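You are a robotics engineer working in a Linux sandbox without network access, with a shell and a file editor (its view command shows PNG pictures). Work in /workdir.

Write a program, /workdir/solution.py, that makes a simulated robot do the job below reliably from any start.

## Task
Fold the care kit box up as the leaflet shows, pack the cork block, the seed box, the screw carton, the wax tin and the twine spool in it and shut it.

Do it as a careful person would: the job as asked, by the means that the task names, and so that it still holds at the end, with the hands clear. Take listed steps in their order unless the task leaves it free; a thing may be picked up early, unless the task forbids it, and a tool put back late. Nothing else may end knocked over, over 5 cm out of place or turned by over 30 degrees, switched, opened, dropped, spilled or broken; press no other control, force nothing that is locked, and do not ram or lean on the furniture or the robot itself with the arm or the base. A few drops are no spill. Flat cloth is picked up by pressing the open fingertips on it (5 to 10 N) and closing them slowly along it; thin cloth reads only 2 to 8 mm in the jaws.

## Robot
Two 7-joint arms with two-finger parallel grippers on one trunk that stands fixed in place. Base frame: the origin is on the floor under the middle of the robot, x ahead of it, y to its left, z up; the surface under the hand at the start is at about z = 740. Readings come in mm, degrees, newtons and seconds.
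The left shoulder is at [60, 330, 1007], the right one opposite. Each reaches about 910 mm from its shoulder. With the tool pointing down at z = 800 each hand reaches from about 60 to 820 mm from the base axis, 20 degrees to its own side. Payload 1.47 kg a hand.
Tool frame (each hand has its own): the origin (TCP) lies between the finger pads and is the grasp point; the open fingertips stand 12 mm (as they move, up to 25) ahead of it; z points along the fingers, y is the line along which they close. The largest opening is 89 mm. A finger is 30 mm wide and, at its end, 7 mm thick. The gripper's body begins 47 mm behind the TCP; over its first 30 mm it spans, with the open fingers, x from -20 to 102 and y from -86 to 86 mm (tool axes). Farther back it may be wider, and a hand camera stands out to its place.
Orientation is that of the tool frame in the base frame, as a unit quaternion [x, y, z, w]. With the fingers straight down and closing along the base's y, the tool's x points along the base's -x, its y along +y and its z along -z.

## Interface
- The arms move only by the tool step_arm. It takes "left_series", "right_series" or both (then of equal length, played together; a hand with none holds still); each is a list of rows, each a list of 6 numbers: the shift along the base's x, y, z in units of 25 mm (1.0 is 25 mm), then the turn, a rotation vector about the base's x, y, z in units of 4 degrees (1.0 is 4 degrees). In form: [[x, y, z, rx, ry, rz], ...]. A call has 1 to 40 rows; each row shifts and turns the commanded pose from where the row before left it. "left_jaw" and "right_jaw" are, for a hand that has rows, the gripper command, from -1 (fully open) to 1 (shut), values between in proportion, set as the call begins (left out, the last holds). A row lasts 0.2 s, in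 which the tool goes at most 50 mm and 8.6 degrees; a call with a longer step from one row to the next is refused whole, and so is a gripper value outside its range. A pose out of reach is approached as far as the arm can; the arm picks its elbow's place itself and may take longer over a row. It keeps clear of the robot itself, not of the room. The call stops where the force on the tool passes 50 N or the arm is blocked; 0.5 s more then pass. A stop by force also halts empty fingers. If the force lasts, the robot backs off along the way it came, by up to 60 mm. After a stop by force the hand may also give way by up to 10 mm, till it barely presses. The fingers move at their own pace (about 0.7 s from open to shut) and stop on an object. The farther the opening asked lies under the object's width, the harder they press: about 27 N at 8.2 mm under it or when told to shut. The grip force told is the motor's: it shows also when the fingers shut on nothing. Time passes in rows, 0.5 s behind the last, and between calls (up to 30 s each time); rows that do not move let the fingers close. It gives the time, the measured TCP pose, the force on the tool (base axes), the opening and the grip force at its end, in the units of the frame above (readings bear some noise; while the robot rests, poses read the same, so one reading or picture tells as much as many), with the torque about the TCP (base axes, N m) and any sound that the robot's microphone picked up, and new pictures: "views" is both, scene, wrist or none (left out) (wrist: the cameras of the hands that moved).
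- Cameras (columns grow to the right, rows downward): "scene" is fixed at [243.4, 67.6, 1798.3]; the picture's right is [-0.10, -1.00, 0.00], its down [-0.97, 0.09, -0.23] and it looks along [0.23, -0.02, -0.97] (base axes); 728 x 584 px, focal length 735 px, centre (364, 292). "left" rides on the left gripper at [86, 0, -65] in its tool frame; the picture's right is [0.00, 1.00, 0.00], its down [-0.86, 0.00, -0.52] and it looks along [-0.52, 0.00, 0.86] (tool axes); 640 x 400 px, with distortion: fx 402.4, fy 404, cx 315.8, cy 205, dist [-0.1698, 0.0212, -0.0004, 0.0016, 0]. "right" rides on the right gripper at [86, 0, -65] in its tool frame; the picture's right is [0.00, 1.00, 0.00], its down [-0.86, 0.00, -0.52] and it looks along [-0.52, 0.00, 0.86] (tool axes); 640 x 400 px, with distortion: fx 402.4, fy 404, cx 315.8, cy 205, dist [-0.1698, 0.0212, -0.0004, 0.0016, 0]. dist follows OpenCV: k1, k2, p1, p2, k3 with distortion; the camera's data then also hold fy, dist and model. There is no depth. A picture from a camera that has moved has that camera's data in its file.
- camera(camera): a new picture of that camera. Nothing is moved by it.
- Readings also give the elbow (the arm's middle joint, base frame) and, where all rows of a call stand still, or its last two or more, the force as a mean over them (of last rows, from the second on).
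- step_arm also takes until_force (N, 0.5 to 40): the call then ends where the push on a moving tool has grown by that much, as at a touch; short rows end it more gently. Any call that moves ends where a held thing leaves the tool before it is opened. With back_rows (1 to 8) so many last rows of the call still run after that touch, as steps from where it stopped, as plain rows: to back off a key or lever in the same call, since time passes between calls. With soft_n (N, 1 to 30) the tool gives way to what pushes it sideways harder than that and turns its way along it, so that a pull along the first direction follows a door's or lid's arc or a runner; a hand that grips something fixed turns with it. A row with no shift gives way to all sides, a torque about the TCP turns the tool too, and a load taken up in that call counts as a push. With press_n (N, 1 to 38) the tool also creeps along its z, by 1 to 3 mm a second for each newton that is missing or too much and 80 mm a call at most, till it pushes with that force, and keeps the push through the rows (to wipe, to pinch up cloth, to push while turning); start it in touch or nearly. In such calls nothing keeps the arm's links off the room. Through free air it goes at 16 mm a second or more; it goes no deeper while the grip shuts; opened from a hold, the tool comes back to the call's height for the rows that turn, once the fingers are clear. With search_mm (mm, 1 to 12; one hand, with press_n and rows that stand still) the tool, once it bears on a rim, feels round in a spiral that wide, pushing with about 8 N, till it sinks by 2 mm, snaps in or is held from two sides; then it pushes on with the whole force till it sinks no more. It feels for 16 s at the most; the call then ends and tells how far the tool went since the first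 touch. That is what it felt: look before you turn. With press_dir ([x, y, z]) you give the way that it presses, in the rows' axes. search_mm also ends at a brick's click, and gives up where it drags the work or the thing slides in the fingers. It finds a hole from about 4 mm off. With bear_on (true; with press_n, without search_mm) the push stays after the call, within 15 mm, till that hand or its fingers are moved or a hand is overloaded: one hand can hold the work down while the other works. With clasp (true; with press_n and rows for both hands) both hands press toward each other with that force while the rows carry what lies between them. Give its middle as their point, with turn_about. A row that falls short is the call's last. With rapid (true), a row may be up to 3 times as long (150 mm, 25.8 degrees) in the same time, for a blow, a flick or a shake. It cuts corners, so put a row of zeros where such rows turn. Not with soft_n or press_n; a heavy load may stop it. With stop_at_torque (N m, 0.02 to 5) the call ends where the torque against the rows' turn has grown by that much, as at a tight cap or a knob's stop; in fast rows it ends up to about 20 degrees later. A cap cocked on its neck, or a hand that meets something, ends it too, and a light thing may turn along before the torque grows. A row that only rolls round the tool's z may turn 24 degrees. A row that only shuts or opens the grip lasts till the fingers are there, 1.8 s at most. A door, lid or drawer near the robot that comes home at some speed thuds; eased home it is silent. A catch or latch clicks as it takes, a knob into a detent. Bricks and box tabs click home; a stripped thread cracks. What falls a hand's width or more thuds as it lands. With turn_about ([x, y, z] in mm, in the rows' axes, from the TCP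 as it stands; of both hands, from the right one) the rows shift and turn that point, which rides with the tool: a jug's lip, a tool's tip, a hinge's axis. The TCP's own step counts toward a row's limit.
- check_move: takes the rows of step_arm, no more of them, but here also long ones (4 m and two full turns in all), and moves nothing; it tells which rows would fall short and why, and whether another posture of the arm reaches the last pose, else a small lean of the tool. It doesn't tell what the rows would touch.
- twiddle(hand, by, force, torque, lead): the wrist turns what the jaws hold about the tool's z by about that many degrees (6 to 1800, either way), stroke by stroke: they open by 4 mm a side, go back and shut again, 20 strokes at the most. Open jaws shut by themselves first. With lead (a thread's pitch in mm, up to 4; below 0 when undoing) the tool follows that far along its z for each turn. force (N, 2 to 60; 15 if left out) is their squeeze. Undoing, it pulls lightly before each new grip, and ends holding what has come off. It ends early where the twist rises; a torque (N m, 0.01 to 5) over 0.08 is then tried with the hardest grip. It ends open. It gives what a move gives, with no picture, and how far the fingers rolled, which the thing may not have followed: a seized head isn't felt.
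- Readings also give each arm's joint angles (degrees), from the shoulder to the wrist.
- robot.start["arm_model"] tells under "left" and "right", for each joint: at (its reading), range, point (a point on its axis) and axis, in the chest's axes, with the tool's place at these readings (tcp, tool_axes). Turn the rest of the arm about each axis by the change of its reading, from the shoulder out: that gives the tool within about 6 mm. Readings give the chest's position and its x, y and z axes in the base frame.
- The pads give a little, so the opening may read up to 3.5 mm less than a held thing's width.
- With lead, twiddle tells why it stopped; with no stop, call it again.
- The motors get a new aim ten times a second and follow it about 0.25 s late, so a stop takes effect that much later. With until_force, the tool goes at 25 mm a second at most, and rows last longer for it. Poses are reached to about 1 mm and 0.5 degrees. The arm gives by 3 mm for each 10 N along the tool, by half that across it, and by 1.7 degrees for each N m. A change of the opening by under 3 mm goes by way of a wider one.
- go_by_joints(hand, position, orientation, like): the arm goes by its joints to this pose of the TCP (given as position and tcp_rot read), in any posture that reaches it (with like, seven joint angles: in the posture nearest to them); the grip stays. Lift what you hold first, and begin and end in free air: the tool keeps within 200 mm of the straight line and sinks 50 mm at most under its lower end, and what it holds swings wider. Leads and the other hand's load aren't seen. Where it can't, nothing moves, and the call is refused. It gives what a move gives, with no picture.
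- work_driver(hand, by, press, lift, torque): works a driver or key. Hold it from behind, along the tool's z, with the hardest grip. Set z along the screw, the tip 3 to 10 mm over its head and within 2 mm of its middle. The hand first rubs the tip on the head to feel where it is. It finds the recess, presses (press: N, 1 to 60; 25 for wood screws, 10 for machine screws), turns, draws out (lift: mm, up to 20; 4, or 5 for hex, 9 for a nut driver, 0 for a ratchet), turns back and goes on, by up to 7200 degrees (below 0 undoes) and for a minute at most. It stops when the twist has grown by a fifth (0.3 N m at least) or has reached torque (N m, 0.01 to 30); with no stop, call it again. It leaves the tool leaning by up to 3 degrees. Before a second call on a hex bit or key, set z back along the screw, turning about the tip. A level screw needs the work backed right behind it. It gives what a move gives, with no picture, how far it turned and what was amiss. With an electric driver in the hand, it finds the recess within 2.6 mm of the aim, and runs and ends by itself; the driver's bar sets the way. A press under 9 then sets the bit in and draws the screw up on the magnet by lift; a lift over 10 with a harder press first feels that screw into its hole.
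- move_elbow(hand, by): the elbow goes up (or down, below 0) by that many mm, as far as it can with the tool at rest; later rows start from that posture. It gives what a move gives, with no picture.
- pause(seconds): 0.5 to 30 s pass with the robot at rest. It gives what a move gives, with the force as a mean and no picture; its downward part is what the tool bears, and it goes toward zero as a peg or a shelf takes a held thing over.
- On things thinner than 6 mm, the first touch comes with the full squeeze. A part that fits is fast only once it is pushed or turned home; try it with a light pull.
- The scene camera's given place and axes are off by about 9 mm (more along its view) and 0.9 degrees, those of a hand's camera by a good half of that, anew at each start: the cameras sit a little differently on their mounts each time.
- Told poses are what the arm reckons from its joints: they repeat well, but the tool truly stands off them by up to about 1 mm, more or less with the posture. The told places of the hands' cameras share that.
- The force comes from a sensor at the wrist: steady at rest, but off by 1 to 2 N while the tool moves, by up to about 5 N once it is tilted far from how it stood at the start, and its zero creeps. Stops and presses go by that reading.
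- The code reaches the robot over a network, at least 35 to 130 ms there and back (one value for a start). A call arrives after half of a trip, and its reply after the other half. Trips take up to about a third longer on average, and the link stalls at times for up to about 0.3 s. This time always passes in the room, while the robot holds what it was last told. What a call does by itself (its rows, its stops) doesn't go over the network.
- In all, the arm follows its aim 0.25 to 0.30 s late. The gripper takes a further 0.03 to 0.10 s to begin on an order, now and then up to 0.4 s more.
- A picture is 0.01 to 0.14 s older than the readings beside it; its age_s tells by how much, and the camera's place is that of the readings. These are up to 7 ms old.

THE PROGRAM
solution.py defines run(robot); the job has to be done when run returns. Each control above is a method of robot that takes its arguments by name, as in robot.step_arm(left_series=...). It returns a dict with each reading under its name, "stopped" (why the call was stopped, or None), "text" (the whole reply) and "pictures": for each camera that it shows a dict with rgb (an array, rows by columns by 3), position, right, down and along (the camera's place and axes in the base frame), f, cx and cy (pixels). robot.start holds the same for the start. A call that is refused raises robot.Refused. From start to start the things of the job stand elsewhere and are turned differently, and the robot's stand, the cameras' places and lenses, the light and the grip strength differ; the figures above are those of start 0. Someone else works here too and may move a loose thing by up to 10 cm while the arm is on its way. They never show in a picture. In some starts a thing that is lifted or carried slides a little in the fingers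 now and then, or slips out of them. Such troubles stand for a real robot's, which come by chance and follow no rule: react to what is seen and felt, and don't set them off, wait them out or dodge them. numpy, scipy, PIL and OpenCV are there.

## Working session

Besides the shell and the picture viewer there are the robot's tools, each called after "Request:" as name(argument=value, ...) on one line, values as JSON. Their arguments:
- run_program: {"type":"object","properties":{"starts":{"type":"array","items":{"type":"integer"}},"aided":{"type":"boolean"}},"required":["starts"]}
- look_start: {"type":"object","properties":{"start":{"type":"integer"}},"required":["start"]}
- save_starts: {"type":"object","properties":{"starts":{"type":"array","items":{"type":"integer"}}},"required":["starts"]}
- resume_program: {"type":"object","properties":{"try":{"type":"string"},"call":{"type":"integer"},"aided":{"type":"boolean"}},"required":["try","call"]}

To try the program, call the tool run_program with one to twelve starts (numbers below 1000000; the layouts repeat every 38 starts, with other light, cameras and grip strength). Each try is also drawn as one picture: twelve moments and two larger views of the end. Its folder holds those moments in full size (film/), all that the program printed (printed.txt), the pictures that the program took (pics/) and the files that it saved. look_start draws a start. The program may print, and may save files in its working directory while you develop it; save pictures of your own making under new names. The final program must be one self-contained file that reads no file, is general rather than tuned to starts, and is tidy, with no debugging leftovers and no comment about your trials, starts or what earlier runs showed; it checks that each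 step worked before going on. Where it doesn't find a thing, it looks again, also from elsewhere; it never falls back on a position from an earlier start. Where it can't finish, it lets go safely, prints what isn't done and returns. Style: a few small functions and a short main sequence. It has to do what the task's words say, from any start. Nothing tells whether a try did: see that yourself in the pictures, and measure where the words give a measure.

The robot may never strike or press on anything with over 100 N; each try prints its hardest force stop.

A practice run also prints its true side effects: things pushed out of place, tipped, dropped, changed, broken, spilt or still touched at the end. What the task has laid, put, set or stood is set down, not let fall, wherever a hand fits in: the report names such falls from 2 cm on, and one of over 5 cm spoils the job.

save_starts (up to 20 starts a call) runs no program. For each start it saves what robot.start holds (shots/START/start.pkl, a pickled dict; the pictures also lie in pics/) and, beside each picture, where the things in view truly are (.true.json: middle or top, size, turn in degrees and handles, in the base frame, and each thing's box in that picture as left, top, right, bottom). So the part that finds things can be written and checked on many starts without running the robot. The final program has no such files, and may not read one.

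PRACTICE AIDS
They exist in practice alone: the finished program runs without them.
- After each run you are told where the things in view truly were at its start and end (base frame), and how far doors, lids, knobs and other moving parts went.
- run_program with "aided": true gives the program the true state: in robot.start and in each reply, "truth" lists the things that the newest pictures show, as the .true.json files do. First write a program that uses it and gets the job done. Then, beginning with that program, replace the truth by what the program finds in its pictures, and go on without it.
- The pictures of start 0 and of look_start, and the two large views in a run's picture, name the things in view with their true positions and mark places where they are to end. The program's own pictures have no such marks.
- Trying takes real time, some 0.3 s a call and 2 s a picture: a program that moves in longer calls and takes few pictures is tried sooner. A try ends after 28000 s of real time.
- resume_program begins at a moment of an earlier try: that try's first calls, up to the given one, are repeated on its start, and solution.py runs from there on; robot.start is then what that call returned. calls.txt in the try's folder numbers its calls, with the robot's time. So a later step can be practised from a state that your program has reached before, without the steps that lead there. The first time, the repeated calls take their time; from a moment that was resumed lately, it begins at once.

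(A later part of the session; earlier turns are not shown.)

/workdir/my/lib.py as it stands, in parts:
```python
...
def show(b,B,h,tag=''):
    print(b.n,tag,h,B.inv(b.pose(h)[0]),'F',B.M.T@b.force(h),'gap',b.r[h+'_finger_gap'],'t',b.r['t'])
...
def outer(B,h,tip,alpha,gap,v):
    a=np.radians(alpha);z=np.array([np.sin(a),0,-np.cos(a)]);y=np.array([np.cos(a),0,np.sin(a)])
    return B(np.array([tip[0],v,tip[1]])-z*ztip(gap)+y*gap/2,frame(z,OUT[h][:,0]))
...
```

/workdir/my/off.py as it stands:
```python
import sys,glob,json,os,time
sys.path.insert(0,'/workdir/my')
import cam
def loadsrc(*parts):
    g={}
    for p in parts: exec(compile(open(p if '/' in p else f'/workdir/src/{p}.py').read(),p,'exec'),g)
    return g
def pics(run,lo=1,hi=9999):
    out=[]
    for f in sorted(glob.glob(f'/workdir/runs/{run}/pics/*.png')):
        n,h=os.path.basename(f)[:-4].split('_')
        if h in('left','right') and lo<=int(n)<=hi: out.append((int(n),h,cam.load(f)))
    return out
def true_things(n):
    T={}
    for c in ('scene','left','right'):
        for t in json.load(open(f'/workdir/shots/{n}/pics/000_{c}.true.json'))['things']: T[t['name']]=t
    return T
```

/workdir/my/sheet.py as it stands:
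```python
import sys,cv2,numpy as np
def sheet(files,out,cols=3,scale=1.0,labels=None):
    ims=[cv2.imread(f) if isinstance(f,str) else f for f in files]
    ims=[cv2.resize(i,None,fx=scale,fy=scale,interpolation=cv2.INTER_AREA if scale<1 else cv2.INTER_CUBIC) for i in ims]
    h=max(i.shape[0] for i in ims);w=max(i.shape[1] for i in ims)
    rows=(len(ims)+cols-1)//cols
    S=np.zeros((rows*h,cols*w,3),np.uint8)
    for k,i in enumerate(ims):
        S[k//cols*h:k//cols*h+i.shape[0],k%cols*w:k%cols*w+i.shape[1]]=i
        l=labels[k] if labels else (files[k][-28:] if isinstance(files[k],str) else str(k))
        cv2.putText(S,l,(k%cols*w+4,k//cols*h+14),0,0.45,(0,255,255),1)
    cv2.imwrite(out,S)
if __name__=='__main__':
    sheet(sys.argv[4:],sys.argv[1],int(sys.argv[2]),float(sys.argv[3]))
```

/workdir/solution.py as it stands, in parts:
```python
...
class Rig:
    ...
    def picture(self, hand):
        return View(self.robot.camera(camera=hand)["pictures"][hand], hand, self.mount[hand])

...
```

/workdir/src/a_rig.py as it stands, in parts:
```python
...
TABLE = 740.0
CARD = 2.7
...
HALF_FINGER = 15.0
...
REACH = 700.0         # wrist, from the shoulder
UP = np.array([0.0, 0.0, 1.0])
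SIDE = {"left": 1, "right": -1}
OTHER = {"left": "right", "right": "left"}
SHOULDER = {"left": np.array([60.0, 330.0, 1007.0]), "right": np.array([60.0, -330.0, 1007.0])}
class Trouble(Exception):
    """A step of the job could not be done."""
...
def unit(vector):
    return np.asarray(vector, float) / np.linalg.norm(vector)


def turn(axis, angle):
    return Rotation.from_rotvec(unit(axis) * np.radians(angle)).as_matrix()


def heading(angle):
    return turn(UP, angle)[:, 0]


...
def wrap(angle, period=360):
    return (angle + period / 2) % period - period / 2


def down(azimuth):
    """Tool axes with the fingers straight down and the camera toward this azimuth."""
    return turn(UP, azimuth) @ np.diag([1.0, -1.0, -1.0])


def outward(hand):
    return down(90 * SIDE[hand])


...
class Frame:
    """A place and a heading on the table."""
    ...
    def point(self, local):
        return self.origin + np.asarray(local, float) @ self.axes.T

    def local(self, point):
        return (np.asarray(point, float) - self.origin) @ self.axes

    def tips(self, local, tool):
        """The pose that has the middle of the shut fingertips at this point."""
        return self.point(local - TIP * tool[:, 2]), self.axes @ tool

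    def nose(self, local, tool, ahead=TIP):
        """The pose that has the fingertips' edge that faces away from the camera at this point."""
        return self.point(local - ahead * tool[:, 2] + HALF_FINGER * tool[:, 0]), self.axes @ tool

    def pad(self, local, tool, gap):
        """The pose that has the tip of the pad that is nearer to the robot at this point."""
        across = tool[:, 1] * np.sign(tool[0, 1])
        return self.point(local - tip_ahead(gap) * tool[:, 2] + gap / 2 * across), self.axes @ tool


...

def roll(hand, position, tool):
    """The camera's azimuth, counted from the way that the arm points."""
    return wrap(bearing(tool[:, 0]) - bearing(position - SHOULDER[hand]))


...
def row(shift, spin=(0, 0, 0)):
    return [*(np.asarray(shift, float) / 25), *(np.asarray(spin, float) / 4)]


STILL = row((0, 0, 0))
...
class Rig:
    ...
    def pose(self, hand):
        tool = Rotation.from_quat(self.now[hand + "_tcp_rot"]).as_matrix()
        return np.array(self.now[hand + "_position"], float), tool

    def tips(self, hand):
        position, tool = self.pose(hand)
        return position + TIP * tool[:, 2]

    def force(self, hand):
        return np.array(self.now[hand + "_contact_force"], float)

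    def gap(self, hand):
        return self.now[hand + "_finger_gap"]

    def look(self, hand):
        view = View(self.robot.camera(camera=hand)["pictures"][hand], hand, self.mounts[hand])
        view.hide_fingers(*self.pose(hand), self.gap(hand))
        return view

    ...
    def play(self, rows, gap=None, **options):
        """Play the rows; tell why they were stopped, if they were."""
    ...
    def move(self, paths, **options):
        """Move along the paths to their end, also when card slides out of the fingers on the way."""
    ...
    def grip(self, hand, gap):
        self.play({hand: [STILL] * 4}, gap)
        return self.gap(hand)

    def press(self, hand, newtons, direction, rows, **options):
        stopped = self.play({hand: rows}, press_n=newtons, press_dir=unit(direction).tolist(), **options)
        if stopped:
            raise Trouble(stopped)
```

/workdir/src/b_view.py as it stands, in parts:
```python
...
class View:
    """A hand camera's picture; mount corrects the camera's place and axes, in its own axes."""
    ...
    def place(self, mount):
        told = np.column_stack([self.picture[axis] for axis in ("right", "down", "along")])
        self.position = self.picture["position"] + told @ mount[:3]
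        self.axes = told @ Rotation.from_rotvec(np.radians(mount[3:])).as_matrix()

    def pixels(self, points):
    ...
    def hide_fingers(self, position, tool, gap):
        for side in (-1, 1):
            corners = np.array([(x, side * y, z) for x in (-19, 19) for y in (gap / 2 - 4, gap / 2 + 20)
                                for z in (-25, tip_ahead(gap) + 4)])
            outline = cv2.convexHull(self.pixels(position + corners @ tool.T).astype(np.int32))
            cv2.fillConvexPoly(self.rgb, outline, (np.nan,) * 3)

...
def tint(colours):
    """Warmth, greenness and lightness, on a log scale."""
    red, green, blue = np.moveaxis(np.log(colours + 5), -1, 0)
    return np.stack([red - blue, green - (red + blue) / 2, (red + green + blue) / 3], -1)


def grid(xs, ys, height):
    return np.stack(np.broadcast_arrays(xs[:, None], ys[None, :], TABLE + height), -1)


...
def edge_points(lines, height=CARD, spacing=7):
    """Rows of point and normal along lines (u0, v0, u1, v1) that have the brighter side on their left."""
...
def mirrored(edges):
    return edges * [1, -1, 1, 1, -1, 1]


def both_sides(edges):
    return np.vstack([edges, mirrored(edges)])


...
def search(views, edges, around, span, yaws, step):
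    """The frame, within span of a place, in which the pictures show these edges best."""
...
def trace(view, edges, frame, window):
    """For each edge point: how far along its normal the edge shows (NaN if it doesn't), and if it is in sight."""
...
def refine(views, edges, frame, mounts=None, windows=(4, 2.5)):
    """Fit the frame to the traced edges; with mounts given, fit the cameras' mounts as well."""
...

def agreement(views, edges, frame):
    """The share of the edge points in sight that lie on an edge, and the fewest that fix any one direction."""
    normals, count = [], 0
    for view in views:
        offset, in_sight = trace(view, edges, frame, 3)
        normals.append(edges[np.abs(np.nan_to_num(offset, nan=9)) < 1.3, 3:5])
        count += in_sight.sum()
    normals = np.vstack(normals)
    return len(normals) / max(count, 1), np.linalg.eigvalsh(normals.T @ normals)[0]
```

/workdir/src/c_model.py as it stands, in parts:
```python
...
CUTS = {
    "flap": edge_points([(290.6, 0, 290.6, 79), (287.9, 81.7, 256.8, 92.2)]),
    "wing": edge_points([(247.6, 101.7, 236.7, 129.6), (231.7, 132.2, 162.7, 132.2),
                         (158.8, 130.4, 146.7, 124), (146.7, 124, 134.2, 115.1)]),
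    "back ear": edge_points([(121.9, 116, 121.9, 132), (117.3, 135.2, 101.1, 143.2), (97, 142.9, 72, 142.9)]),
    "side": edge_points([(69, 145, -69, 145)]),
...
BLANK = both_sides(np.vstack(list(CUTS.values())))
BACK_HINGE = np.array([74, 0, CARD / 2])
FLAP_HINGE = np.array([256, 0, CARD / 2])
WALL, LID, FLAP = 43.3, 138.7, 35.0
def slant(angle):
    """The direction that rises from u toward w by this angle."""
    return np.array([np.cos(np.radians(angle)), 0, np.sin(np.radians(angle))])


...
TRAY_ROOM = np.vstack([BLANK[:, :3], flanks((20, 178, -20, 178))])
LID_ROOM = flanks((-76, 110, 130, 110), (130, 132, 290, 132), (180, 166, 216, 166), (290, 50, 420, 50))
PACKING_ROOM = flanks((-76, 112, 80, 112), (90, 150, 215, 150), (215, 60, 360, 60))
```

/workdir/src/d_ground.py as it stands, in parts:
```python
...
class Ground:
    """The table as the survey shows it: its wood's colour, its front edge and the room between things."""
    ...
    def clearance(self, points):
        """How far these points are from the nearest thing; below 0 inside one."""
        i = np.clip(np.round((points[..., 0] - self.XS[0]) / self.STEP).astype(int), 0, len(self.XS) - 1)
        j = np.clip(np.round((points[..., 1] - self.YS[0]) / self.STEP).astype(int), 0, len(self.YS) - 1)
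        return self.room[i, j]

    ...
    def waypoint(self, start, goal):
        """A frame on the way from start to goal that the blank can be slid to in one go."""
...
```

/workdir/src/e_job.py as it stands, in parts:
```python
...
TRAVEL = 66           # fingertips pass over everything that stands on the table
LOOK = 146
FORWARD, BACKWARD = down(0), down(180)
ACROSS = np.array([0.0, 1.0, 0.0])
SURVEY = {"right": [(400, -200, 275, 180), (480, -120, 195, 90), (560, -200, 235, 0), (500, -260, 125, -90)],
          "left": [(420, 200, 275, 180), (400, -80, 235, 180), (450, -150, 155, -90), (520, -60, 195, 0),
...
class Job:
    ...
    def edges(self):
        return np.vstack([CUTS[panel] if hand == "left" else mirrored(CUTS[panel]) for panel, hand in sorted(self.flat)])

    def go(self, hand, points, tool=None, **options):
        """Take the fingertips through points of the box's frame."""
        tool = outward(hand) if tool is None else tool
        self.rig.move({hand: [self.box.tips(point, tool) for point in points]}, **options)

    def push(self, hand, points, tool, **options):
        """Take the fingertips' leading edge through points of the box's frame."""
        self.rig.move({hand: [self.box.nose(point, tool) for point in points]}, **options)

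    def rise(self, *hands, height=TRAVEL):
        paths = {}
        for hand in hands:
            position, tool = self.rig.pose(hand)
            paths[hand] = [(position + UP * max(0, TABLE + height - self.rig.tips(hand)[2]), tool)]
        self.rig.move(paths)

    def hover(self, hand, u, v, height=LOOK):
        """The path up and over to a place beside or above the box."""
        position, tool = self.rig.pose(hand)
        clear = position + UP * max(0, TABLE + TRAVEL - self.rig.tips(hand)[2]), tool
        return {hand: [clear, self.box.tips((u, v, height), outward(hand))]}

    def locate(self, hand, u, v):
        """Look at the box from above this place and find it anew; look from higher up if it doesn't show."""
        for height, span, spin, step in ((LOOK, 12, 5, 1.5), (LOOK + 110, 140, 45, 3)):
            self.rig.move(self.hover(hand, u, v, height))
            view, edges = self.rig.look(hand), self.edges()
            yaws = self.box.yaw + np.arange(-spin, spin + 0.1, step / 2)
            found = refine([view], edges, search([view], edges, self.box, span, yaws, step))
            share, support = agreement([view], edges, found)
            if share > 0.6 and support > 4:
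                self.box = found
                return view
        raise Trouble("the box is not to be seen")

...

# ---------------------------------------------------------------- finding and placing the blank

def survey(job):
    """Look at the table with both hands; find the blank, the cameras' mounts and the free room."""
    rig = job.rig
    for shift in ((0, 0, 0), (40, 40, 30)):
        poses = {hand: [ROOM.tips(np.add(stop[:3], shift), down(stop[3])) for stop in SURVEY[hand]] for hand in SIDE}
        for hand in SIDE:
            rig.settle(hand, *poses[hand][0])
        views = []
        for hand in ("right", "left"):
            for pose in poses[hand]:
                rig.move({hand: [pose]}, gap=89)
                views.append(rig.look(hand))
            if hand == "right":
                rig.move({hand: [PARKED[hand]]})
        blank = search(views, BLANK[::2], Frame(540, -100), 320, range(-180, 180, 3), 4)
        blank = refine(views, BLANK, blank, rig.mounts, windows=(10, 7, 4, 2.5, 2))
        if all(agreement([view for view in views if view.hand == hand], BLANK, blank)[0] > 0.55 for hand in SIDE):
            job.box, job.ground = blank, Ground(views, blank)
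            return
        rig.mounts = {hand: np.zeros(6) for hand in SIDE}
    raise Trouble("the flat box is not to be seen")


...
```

```bash
cd /workdir; python3 - <<'E'
s=open('src/b_view.py').read()
i=s.index('def agreement(')
s=s[:i]+'''def agreement(views, edges, frame):
    """The share of the edge points in sight that lie on an edge, in the direction where it is least."""
    matched, seen = np.zeros(2), np.zeros(2)
    for view in views:
        offset, in_sight = trace(view, edges, frame, 3.5)
        matched += (edges[np.abs(np.nan_to_num(offset, nan=9)) < 1.8, 3:5] ** 2).sum(0)
        seen += (edges[in_sight, 3:5] ** 2).sum(0)
    return (matched / np.maximum(seen, 8)).min()
'''
open('src/b_view.py','w').write(s)
s=open('src/e_job.py').read()
a=s.index('    def push(');b=s.index('    def rise(')
s=s[:a]+s[b:]
a=s.index('    def locate(');b=s.index('# ---------------------------------------------------------------- finding and placing')
s=s[:a]+'''    def recognise(self, view):
        """Find the box anew in a picture, near where it stood or else farther off."""
        edges = self.edges()
        for span, spin, step in ((12, 5, 1.5), (140, 45, 3)):
            yaws = self.box.yaw + np.arange(-spin, spin + 0.1, step / 2)
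            found = refine([view], edges, search([view], edges, self.box, span, yaws, step))
            if agreement([view], edges, found) > 0.5:
                self.box = found
                return True
        return False

    def locate(self, hand, u, v):
        """Look at the box from above this place, and from higher up if it doesn't show."""
        for height in (LOOK, LOOK + 110):
            self.rig.move(self.hover(hand, u, v, height))
            view = self.rig.look(hand)
            if self.recognise(view):
                return view
        raise Trouble("the box is not to be seen")

    def bear_on(self, hand, newtons, against=(0, 0, 0), rows=9):
        """Press down and keep pressing; the slant toward the shoulder makes up for the arm's give."""
        inward = unit((SHOULDER[hand] - self.rig.tips(hand)) * [1, 1, 0])
        self.rig.press(hand, newtons, 0.3 * inward + self.box.axes @ against - UP, [STILL] * rows, bear_on=True)
        if self.rig.force(hand)[2] < newtons / 2 or abs(self.rig.tips(hand)[2] - TABLE) > 10:
            raise Trouble("the %s hand doesn't hold the box down" % hand)

    def hold(self, hand, u, v, against):
        """Pin the box to the table with shut fingers, braced against a push that is to come."""
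        self.rig.move(self.hover(hand, u, v, TRAVEL), gap=0)
        self.go(hand, [(u, v, 8.5)])
        self.bear_on(hand, 35, against)


'''+s[b:]
s=s.replace("BLANK, blank)[0] > 0.55","BLANK, blank) > 0.5")
s=s.replace('''        return np.vstack([CUTS[panel] if hand == "left" else mirrored(CUTS[panel]) for panel, hand in sorted(self.flat)])
''','''        flat = [CUTS[panel] if hand == "left" else mirrored(CUTS[panel]) for panel, hand in sorted(self.flat)]
        return np.vstack(flat + ([] if ("slot", "left") in self.flat else [TRAY]))
''')
s=s.replace('''FORWARD, BACKWARD = down(0), down(180)
ACROSS = np.array([0.0, 1.0, 0.0])
''','''FORWARD, BACKWARD = down(0), down(180)
''')
open('src/e_job.py','w').write(s)
s=open('src/a_rig.py').read()
s=s.replace("UP = np.array([0.0, 0.0, 1.0])","ALONG, ACROSS, UP = np.eye(3)")
open('src/a_rig.py','w').write(s)
s=open('src/c_model.py').read()
s=s.replace("BACK_HINGE =",'''TRAY = both_sides(np.vstack([edge_points([(66, 103, -60, 103), (-66, 95, -66, 0)], height=45),
                             edge_points([(-66, 95, -66, 0)])]))
BACK_HINGE =''',1)
open('src/c_model.py','w').write(s)
E
cat > src/f_fold.py <<'E'


# ---------------------------------------------------------------- folding the tray

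def arc_rows(inward, radius, start, end, count):
    """Rows along which the free edge of a panel swings up."""
    angles = np.radians(np.linspace(start, end, count + 1))
    points = radius * (np.outer(-np.cos(angles), inward) + np.outer(np.sin(angles), UP))
    return [row(step) for step in np.diff(points, axis=0)]


def pry_up(job, hand, edge, out, tool, radius, newtons, count=9):
    """Press the side of the fingers against a flat panel's edge and take it up by friction."""
    outside = edge + (HALF_FINGER + 4) * out
    job.go(hand, [outside + TRAVEL * UP, outside + 5 * UP], tool, gap=0)
    job.go(hand, [outside - UP], tool, mm=3, rest=1)
    inward = -job.box.axes @ out
    job.rig.press(hand, newtons, inward, [STILL] * 7 + arc_rows(inward, radius, 0, 45, count))


def fold_panel(job, hand, hinge, tool, length, newtons, top, wait, flat=True):
    """Pry a panel up, get under it and push it past upright, since it springs back."""
    out = tool[:, 0]

    def at(away, up):
        return hinge + (away + HALF_FINGER) * out + up * UP

    def under(angle, radius, up):
        cos, sin = np.cos(np.radians(angle)), np.sin(np.radians(angle))
        return at(radius * cos + CARD / 2 * sin, radius * sin + CARD / 2 * (1 - cos) + up)

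    if flat:
        pry_up(job, hand, hinge + length * out, out, tool, length, newtons)
        job.rig.play({hand: arc_rows(-job.box.axes @ out, length, 48, 75, 5)})
        job.go(hand, [at(0.8 * length, length + 4), at(length + 4, length - 8), at(length + 4, 4)], tool, mm=20)
    else:
        job.go(hand, [at(length + 4, TRAVEL), at(length + 4, 4)], tool, gap=0)
    over = list(zip(np.linspace(90, top, 5), np.linspace(0.7 * length, length - 8, 5)))
    job.go(hand, [under(angle, length, -14) for angle in (25, 40, 60)]
           + [under(angle, radius, -1) for angle, radius in over], tool, mm=9, rest=wait)
    job.go(hand, [under(angle, radius, 2) for angle, radius in over[-2::-1]]
           + [under(60, length, -8), at(0.6 * length, TRAVEL)], tool, mm=20)


def fold_sides(job):
    for hand, side in (("right", -1), ("left", 1)):
        other = OTHER[hand]
        job.rig.move(job.hover(hand, 0, 165 * side) | job.hover(other, 0, -45 * side, TRAVEL))
        job.hold(other, 0, -45 * side, 0.15 * side * ACROSS)
        job.locate(hand, 0, 165 * side)
        fold_panel(job, hand, 101.5 * side * ACROSS, outward(hand), 43.5, 15, 150, 25)
        job.flat -= {("side", hand), ("front ear", hand), ("back ear", hand)}
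        job.locate(hand, 0, 165 * side)


def sweep_ear(job, hand, end):
    """Swing the ear at one end (-1 front, 1 back) of a standing side inward, past square."""
    side = SIDE[hand]

    def behind(angle, off=0, height=11):
        cos, sin = np.cos(np.radians(angle)), np.sin(np.radians(angle))
        along, normal = np.array([end * cos, -side * sin]), np.array([end * sin, side * cos])
        finger = normal / np.maximum(np.abs(normal), 0.5) * [9, HALF_FINGER]
        return (*([end * 70.8, side * 103] + 38 * along + (CARD / 2 + off) * normal + finger), height)

    job.go(hand, [behind(-5, 18, TRAVEL), behind(-5, 18)], mm=30)
    job.go(hand, [behind(angle) for angle in np.linspace(0, 152, 11)], mm=12, rest=12)
    job.go(hand, [behind(134), behind(115), behind(95), behind(78, 3), behind(78, 3, TRAVEL)], mm=25)


def fold_ears(job):
    for hand, side in SIDE.items():
        if hand == "right":
            job.rig.move(job.hover("right", 0, -165) | job.hover("left", 48, 72, TRAVEL))
            job.hold("left", 48, 72, -0.15 * ALONG)
            job.locate(hand, 0, 165 * side)
        for end in (-1, 1):
            sweep_ear(job, hand, end)
        job.locate(hand, 0, 140 * side)


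def crease_front_wall(job):
    """Pry the inner wall up and crease it at the wall's top, which leaves a corner to push on."""
    job.go("right", [(-184, -25, TRAVEL + 30)], FORWARD)
    pry_up(job, "right", np.array([-164.8, -25, 0]), -ALONG, FORWARD, 90, 10, count=12)
    job.go("right", [(-133, -25, 66), (-115, -25, 60), (-99, -25, 42), (-91, -25, 35)], FORWARD, mm=8, rest=4)
    job.go("right", [(-115, -25, 45), (-140, -25, 75), (-140, -40, 90)], FORWARD, mm=20)
    job.flat -= {("inner wall", hand) for hand in SIDE}
    job.locate("right", -60, -150)


def raise_front_wall(job):
    """Push the front wall upright with one pad; the other finger then pins the base."""
    def path(*points):
        return {"right": [job.box.pad((u, -54, w), outward("right"), 64) for u, w in points]}

    job.locate("right", 120, -150)
    job.rig.move(path((-129, 85)), gap=64)
    job.rig.move(path((-129, 12), (-125, 2)), mm=14)
    inward = job.box.axes @ ALONG
    job.rig.press("right", 10, inward, [STILL] * 6 + arc_rows(inward, 43, 11, 50, 9))
    job.rig.move(path((-92, 30), (-77, 26)), mm=6)
    job.rig.move(path((-78, 12), (-78, 3)), mm=8)
    job.bear_on("right", 20, rows=6)


def lock_front_wall(job):
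    """Straddle the front wall, roll the inner wall down and pinch it until its tabs are over the slots."""
    rig = job.rig

    def path(gap, *points, tilt=0):
        return {"left": [job.box.pad((u, 77, w), turn(ACROSS, -tilt) @ outward("left"), gap) for u, w in points]}

    job.locate("left", 120, 150)
    job.go("left", [(-59, 100, 100)], gap=46)
    rig.move(path(46, (-82, 75)))
    rig.move(path(46, (-82, 30), (-82, 10)), mm=6)
    rig.move(path(46, (-82, 3)), mm=3, rest=1)
    rig.move(path(46, (-89, 3.3)), mm=3, rest=1)
    rig.move(path(26, (-78, 3.5)), gap=26, rest=3)
    rig.move(path(20, (-77, 4)), gap=0, rest=3)
    for tilt in (4, 8, 12):
        if rig.gap("left") > 14:
            rig.move(path(20, (-77, 4), tilt=tilt), rest=3)
    for tilt in (6, 0):
        rig.move(path(10, (-75.4, 4), tilt=tilt), rest=3)
    pinched = rig.gap("left")
    rig.grip("left", 30)
    job.rise("left")
    if pinched > 12:
        raise Trouble("the inner wall doesn't go down")
    rig.move({"right": [job.box.pad((-84, -54, w), outward("right"), 64) for w in (5, 75)]})
    job.flat -= {("slot", hand) for hand in SIDE}


def fold_front_wall(job):
    crease_front_wall(job)
    raise_front_wall(job)
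    lock_front_wall(job)


# ---------------------------------------------------------------- folding the lid

def grip_front_wall(job):
    job.go("left", [(-70.7, 70, TRAVEL)], gap=35)
    job.go("left", [(-70.7, 70, 20)])
    if not 6 < job.rig.grip("left", 0) < 13:
        raise Trouble("the front wall is not in the left hand")


def slide_tray(job, goal):
    """Slide the box by its front wall, which the left hand holds, and let go."""
    position, tool = job.rig.pose("left")
    job.rig.move({"left": [(goal.point(job.box.local(position)), goal.axes @ job.box.axes.T @ tool)]},
                 mm=12, degrees=2, rest=1)
    job.box = goal
    job.rig.grip("left", 35)
    job.rise("left")


def fold_wing(job, hand, against):
    side, other = SIDE[hand], OTHER[hand]
    job.rig.move(job.hover(hand, 190, 150 * side) | job.hover(other, 150, -60 * side, TRAVEL))
    job.hold(other, 150, -60 * side, against)
    job.locate(hand, 190, 150 * side)
    fold_panel(job, hand, np.array([198, 96.3 * side, 0]), outward(hand), 35.9, 15, 154, 25)
    job.flat -= {("wing", hand)}
    job.locate(hand, 150, 150 * side)


def fold_lid_edges(job):
    job.rig.move(job.hover("right", 0, -165))
    job.locate("left", 60, 150)
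    grip_front_wall(job)
    slide_tray(job, job.ground.place(max(400, job.ground.edge - 10), LID_ROOM))
    fold_wing(job, "right", (0.1, -0.1, 0))
    job.go("right", [(310, -30, TRAVEL)], FORWARD)
    fold_panel(job, "right", np.array([256, -30, 0]), FORWARD, 34.6, 20, 100, 2)
    job.flat -= {("flap", hand) for hand in SIDE}
    fold_wing(job, "left", 0.15 * ACROSS)


def lift_lid_by_flap(job):
    """Pinch the flap, bend it just enough, and lift the lid by it until a finger fits under."""
    rig, tool = job.rig, outward("right")
    job.go("right", [(266, -50, TRAVEL)], gap=60)
    job.go("right", [(266, -50, 11.5)])
    job.go("right", [(258, -50, 11.5)], gap=20, rest=2)
    job.go("right", [(256, -50, 11.5)], gap=0, rest=3)
    if not 1.2 < rig.gap("right") < 7:
        raise Trouble("the flap is not in the right hand")
    held = job.box.local(rig.pose("right")[0]) - FLAP_HINGE

    def lifted(angle, lean, pull=3, off=0):
        tilt = turn(ACROSS, -lean)
        hinge = BACK_HINGE + (WALL + LID + pull) * slant(angle)
        return job.box.point(hinge + tilt @ (held + off * UP)), job.box.axes @ tilt @ tool

    rig.move({"right": [lifted(0, 14, pull=0), lifted(0, 30, pull=0)]}, degrees=4, rest=15)
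    rig.move({"right": [lifted(angle, 0.6 * angle) for angle in (5, 15, 30, 45, 55)]}, mm=14, degrees=4, rest=10)
    rig.move({"right": [lifted(40, 18), lifted(25, 3)]}, mm=14, degrees=4)
    rig.grip("right", 45)
    rig.move({"right": [lifted(25, 3, off=45)]})


def push_back_wall_up(job):
    """Push the lid forward from behind, so that the back wall folds, and let it spring back."""
    def path(*points):
        return {"right": [job.box.nose((u, -40, w), FORWARD) for u, w in points]}

    arc = [(BACK_HINGE + 176 * slant(angle) - 19 * UP)[::2] for angle in (26, 32, 40, 50)]
    job.rig.move(path((230, 170), (278, 130), (276, 40)), gap=0)
    job.rig.move(path((255, 45), *arc, (150, 125), (110, 140), (70, 142), (30, 135)), mm=12, rest=5)
    job.rig.move(path((110, 145), (200, 130), (250, 170)), mm=25)


def raise_back_wall(job):
    job.rise("right")
    job.locate("right", 60, -150)
    grip_front_wall(job)
    lift_lid_by_flap(job)
    push_back_wall_up(job)
    job.rig.move({"right": [job.box.tips((120, -230, 170), outward("right"))]})
    slide_tray(job, job.ground.place(max(470, job.ground.edge + 78), PACKING_ROOM))
    job.locate("right", 60, -200)
E
cat > src/g_goods.py <<'E'


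# ---------------------------------------------------------------- the goods

# Ranges of warmth, greenness and lightness, counted from those of the table's wood.
ORANGE = (0.13, -0.02, -1.2), (0.6, 0.12, 9)
RED = (0.1, -0.6, -9), (0.9, -0.09, 0)
GREEN = (-1.0, 0.12, -9), (-0.1, 0.9, 9)
BLUE = (-3, -0.2, -9), (-0.65, 0.12, 9)
YELLOW = (-0.02, 0.14, -0.5), (3, 1.0, 9)
TAN = (0.03, 0.01, -0.35), (0.24, 0.12, 9)
BOARD = 12.0


class Good:
    """A thing to pack: its size, the colours of its top and its sides, and its place in the box."""

    def __init__(self, name, size, top, sides, slot):
        self.name, self.top, self.sides, self.slot = name, top, sides, np.array(slot, float)
        self.length, self.width, self.height = size
        self.round = self.length == self.width
        if self.round:
            self.rim = np.array([heading(angle) for angle in range(0, 360, 15)]) * self.width / 2
        else:
            self.rim = np.array([(1, 1, 0), (-1, 1, 0), (-1, -1, 0), (1, -1, 0)]) * size / 2


GOODS = [Good("cork block", (60, 34, 22), [ORANGE], [ORANGE, RED], (-16, 62)),
         Good("seed box", (58, 36, 20), [GREEN], [GREEN], (-12, -57)),
         Good("screw carton", (50, 32, 26), [BLUE], [BLUE], (-22, 0)),
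         Good("wax tin", (46, 46, 22), [YELLOW], [], (38, 0)),
         Good("twine spool", (38, 38, 30), [TAN], [GREEN], (44, 62))]


def painted(tints, colours):
    mask = np.zeros(tints.shape[:2], np.uint8)
    for low, high in colours:
        mask |= ((tints > low) & (tints < high)).all(-1)
    return cv2.morphologyEx(mask, cv2.MORPH_CLOSE, np.ones((7, 7)))


def likeness(view, good, top, sides, frame, floor):
    """How well the good, standing in this frame, covers its colours in the picture (1 at best)."""
    lid, foot = (view.pixels(frame.point(good.rim + height * UP)) for height in (floor + good.height, floor))
    body = np.vstack([lid, foot]) if good.sides else lid
    halo = body.mean(0) + 1.3 * (body - body.mean(0))
    low = np.clip(halo.min(0), 0, top.shape[::-1]).astype(int)
    high = np.clip(halo.max(0) + 1, 0, top.shape[::-1]).astype(int)
    if (high - low).min() < 2:
        return 0.0
    zone = np.zeros((high - low)[::-1], np.uint8)
    for label, points in enumerate((halo, body, lid), 1):
        cv2.fillConvexPoly(zone, cv2.convexHull(np.round(16 * (points - low)).astype(np.int32)), label, shift=4)
    top, sides = (mask[low[1]:high[1], low[0]:high[0]] for mask in (top, sides))
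    score = float(top[zone == 3].sum()) + float(sides[zone == 2].sum()) - float((top | sides)[zone == 1].sum())
    return score / cv2.contourArea(cv2.convexHull(body.astype(np.float32)))


def climb(score, frame):
    """Shift and turn the frame, in ever smaller steps, while that raises its score."""
    best = score(frame)
    for step in (8, 4, 2, 1, 0.5):
        moves = step * np.vstack([np.diag([1, 1, 2]), -np.diag([1, 1, 2])])
        while True:
            frames = [Frame(frame.x + dx, frame.y + dy, frame.yaw + spin) for dx, dy, spin in moves]
            scores = [score(other) for other in frames]
            if max(scores) <= best:
                break
            best, frame = max(scores), frames[np.argmax(scores)]
    return best, frame


def is_inside(box, point, margin=0):
    u, v, _ = box.local(point)
    return -66 + margin < u < 72 - margin and abs(v) < 100 - margin


def floor_under(job, point):
    if is_inside(job.box, point):
        return CARD
    return BOARD if job.ground.clearance(point) < 0 else 0.0


def spot(job, view, good):
    """The frame in which a picture shows the good, or None."""
    tints = tint(cv2.GaussianBlur(view.rgb, (0, 0), 1)) - job.ground.wood[view.hand]
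    top, sides = painted(tints, good.top), painted(tints, good.sides)
    cells = grid(Ground.XS, Ground.YS, BOARD + good.height)
    seen = cv2.remap(top.astype(np.float32), np.clip(view.pixels(cells), -50, 5000).astype(np.float32), None, cv2.INTER_LINEAR)
    blobs = cv2.GaussianBlur(seen, (0, 0), 2.5) - cv2.GaussianBlur(seen, (0, 0), 7)
    peaks = np.argwhere((blobs == cv2.dilate(blobs, np.ones((9, 9)))) & (blobs > 0.15))
    fits = [(0.5, None)]
    for i, j in sorted(peaks, key=lambda peak: -blobs[tuple(peak)])[:4]:
        def score(frame, floor=floor_under(job, cells[i, j])):
            return likeness(view, good, top, sides, frame, floor)
        fits += [climb(score, Frame(*cells[i, j, :2], yaw)) for yaw in ((0,) if good.round else (0, 60, 120))]
    return max(fits, key=lambda fit: fit[0])[1]
E
cat > /tmp/t6.py <<'E'
import sys;sys.path.insert(0,'/workdir/my')
from off import *
from sheet import sheet
src=''.join(open(f'src/{p}.py').read() for p in ('a_rig','b_view','c_model','d_ground','e_job','f_fold','g_goods')).replace("return max(fits, key=lambda fit: fit[0])[1]","return sorted(fits, key=lambda fit: -fit[0])")
exec(src)
np.set_printoptions(precision=1,suppress=True,linewidth=200)
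ims=[]
for n in (7,12,16,25):
    mounts={h:np.zeros(6) for h in SIDE}
    V=[View(p,h,mounts[h]) for k,h,p in pics(f'046_start{n}')]
    for v in V:
        told=np.column_stack([v.picture[a] for a in ("right","down","along")]);M=np.array([[0,1,0],[-.857,0,-.515],[-.515,0,.857]]).T
        tool=told@M.T;v.hide_fingers(v.picture['position']-tool@[86,0,-65],tool,89)
    f=search(V,BLANK[::2],Frame(540,-100),320,range(0,360,3),4);f=refine(V,BLANK,f,mounts,(10,7,4,2.5,2))
    G=Ground(V,f)
    class J: pass
    job=J();job.ground=G;job.box=Frame(0,0)
    P=[G.place(max(460,G.edge+50),TRAY_ROOM),G.place(max(400,G.edge-10),LID_ROOM),G.place(max(470,G.edge+78),PACKING_ROOM)]
    print(n,'edge',G.edge,[(p.x,p.y) for p in P],G.wood)
    im=cv2.cvtColor(np.clip(128+G.room*2+40*np.sign(G.room),0,255).astype(np.uint8),cv2.COLOR_GRAY2BGR);im=cv2.resize(im,None,fx=2,fy=2)
    def draw(F,pts,c):
        for p in F.point(pts): cv2.circle(im,(int((p[1]-G.YS[0])/2),int((p[0]-G.XS[0])/2)),1,c,-1)
    draw(f,BLANK[:,:3],(255,0,0));draw(P[0],TRAY_ROOM,(0,0,255));draw(P[2],PACKING_ROOM,(0,160,0))
    w=f
    for k in range(6):
        w=G.waypoint(w,P[0])
        if w is P[0]: break
        draw(w,BLANK[:,:3],(200,0,200));print('  way',w.x,w.y,w.yaw)
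    ims.append(im[::-1,::-1])
    T=true_things(n)
    for v in (V[4],V[6]):
      out=[]
      for g in GOODS:
        t=time.time();F=spot(job,v,g);s,a=F[0];tt=T.get(g.name)
        far=[x for x,b in F if b and a and np.linalg.norm(b.origin-a.origin)>25]
        out.append('%.2f/%.2f %s'%(s,max(far+[0]),a and tt and np.array([a.x-tt['centre'][0],a.y-tt['centre'][1],0 if g.round else wrap(a.yaw-tt['yaw'],180)])))
      print('  ',*out,round(time.time()-t,2))
sheet(ims,'/tmp/a.png',2,1)
E
python3 /tmp/t6.py 2>&1 | grep -v Warn
```

```text
7 edge 320.0 [(460, np.float64(-192.0)), (400, np.float64(-192.0)), (470, np.float64(-204.0))] {'left': array([0.6, 0. , 4.9], dtype=float32), 'right': array([0.6, 0. , 4.9], dtype=float32)}
   0.89/0.85 [ 0.5 -0.5  3. ] 0.98/0.10 [-0.5 -1.   1. ] 1.01/0.00 [-1.  -0.5  1. ] 0.66/0.00 [3. 3. 0.] 0.72/0.46 [-3. -2.  0.] 0.05
   0.50/0.00 None 0.88/0.00 [-2.   1.5  1. ] 0.99/0.00 [-1.5  1.5  3. ] 0.50/0.00 None 0.50/0.00 None 0.05
12 edge 316.0 [(460, np.float64(-232.0)), (400, np.float64(-228.0)), (470, np.float64(-212.0))] {'left': array([0.4, 0. , 4.8], dtype=float32), 'right': array([0.3, 0. , 4.9], dtype=float32)}
   0.91/0.78 [ 3.5 -1.5  0. ] 1.01/0.20 [1.5 0.  0. ] 0.99/0.00 [ 1. -1.  1.] 0.75/0.00 [ 3. -3.  0.] 0.77/0.47 [0.5 0.  0. ] 0.06
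   0.77/0.26 [ 2.  2. -5.] 0.50/0.00 None 0.50/0.00 None 0.80/0.00 [3.  3.5 0. ] 0.50/0.00 None 0.07
16 edge 368.0 [(460, np.float64(-152.0)), (400, np.float64(-180.0)), (470, np.float64(-164.0))] {'left': array([0.4, 0. , 4.9], dtype=float32), 'right': array([0.5, 0. , 4.9], dtype=float32)}
  way 440.8981280077924 -155.8324721397799 295.5414398977421
  way 448.3067141077459 -154.34606285828042 320.54143950989607
  way 455.71530013487893 -152.85965359139115 345.54143887632
   0.96/0.41 [9. 0. 1.] 0.98/0.17 [1. 0. 0.] 0.99/0.00 [ 1. -1.  1.] 0.72/0.00 [4. 3. 0.] 0.81/0.44 [-1.  0.  0.] 0.06
   0.50/0.00 None 0.50/0.00 None 0.93/0.00 [0. 0. 4.] 0.50/0.00 None 0.50/0.00 None 0.04
25 edge 364.0 [(460, np.float64(-168.0)), (400, np.float64(-196.0)), (470, np.float64(-180.0))] {'left': array([0.4, 0. , 4.9], dtype=float32), 'right': array([0.4, 0. , 4.9], dtype=float32)}
  way 492.1770624039232 -185.7186197131288 358.4062379252194
   0.84/0.81 [0. 1. 1.] 1.02/0.18 [2. 0. 1.] 1.01/0.00 [2.5 0.  1. ] 0.73/0.00 [ 5. -3.  0.] 0.80/0.45 [0. 0. 0.] 0.06
   0.73/0.69 [235.  -94.5  21. ] 0.89/0.18 [0.5 1.  0. ] 0.50/0.00 None 0.73/0.00 [4.5 1.  0. ] 0.77/0.47 [-1. -1.  0.] 0.06
```

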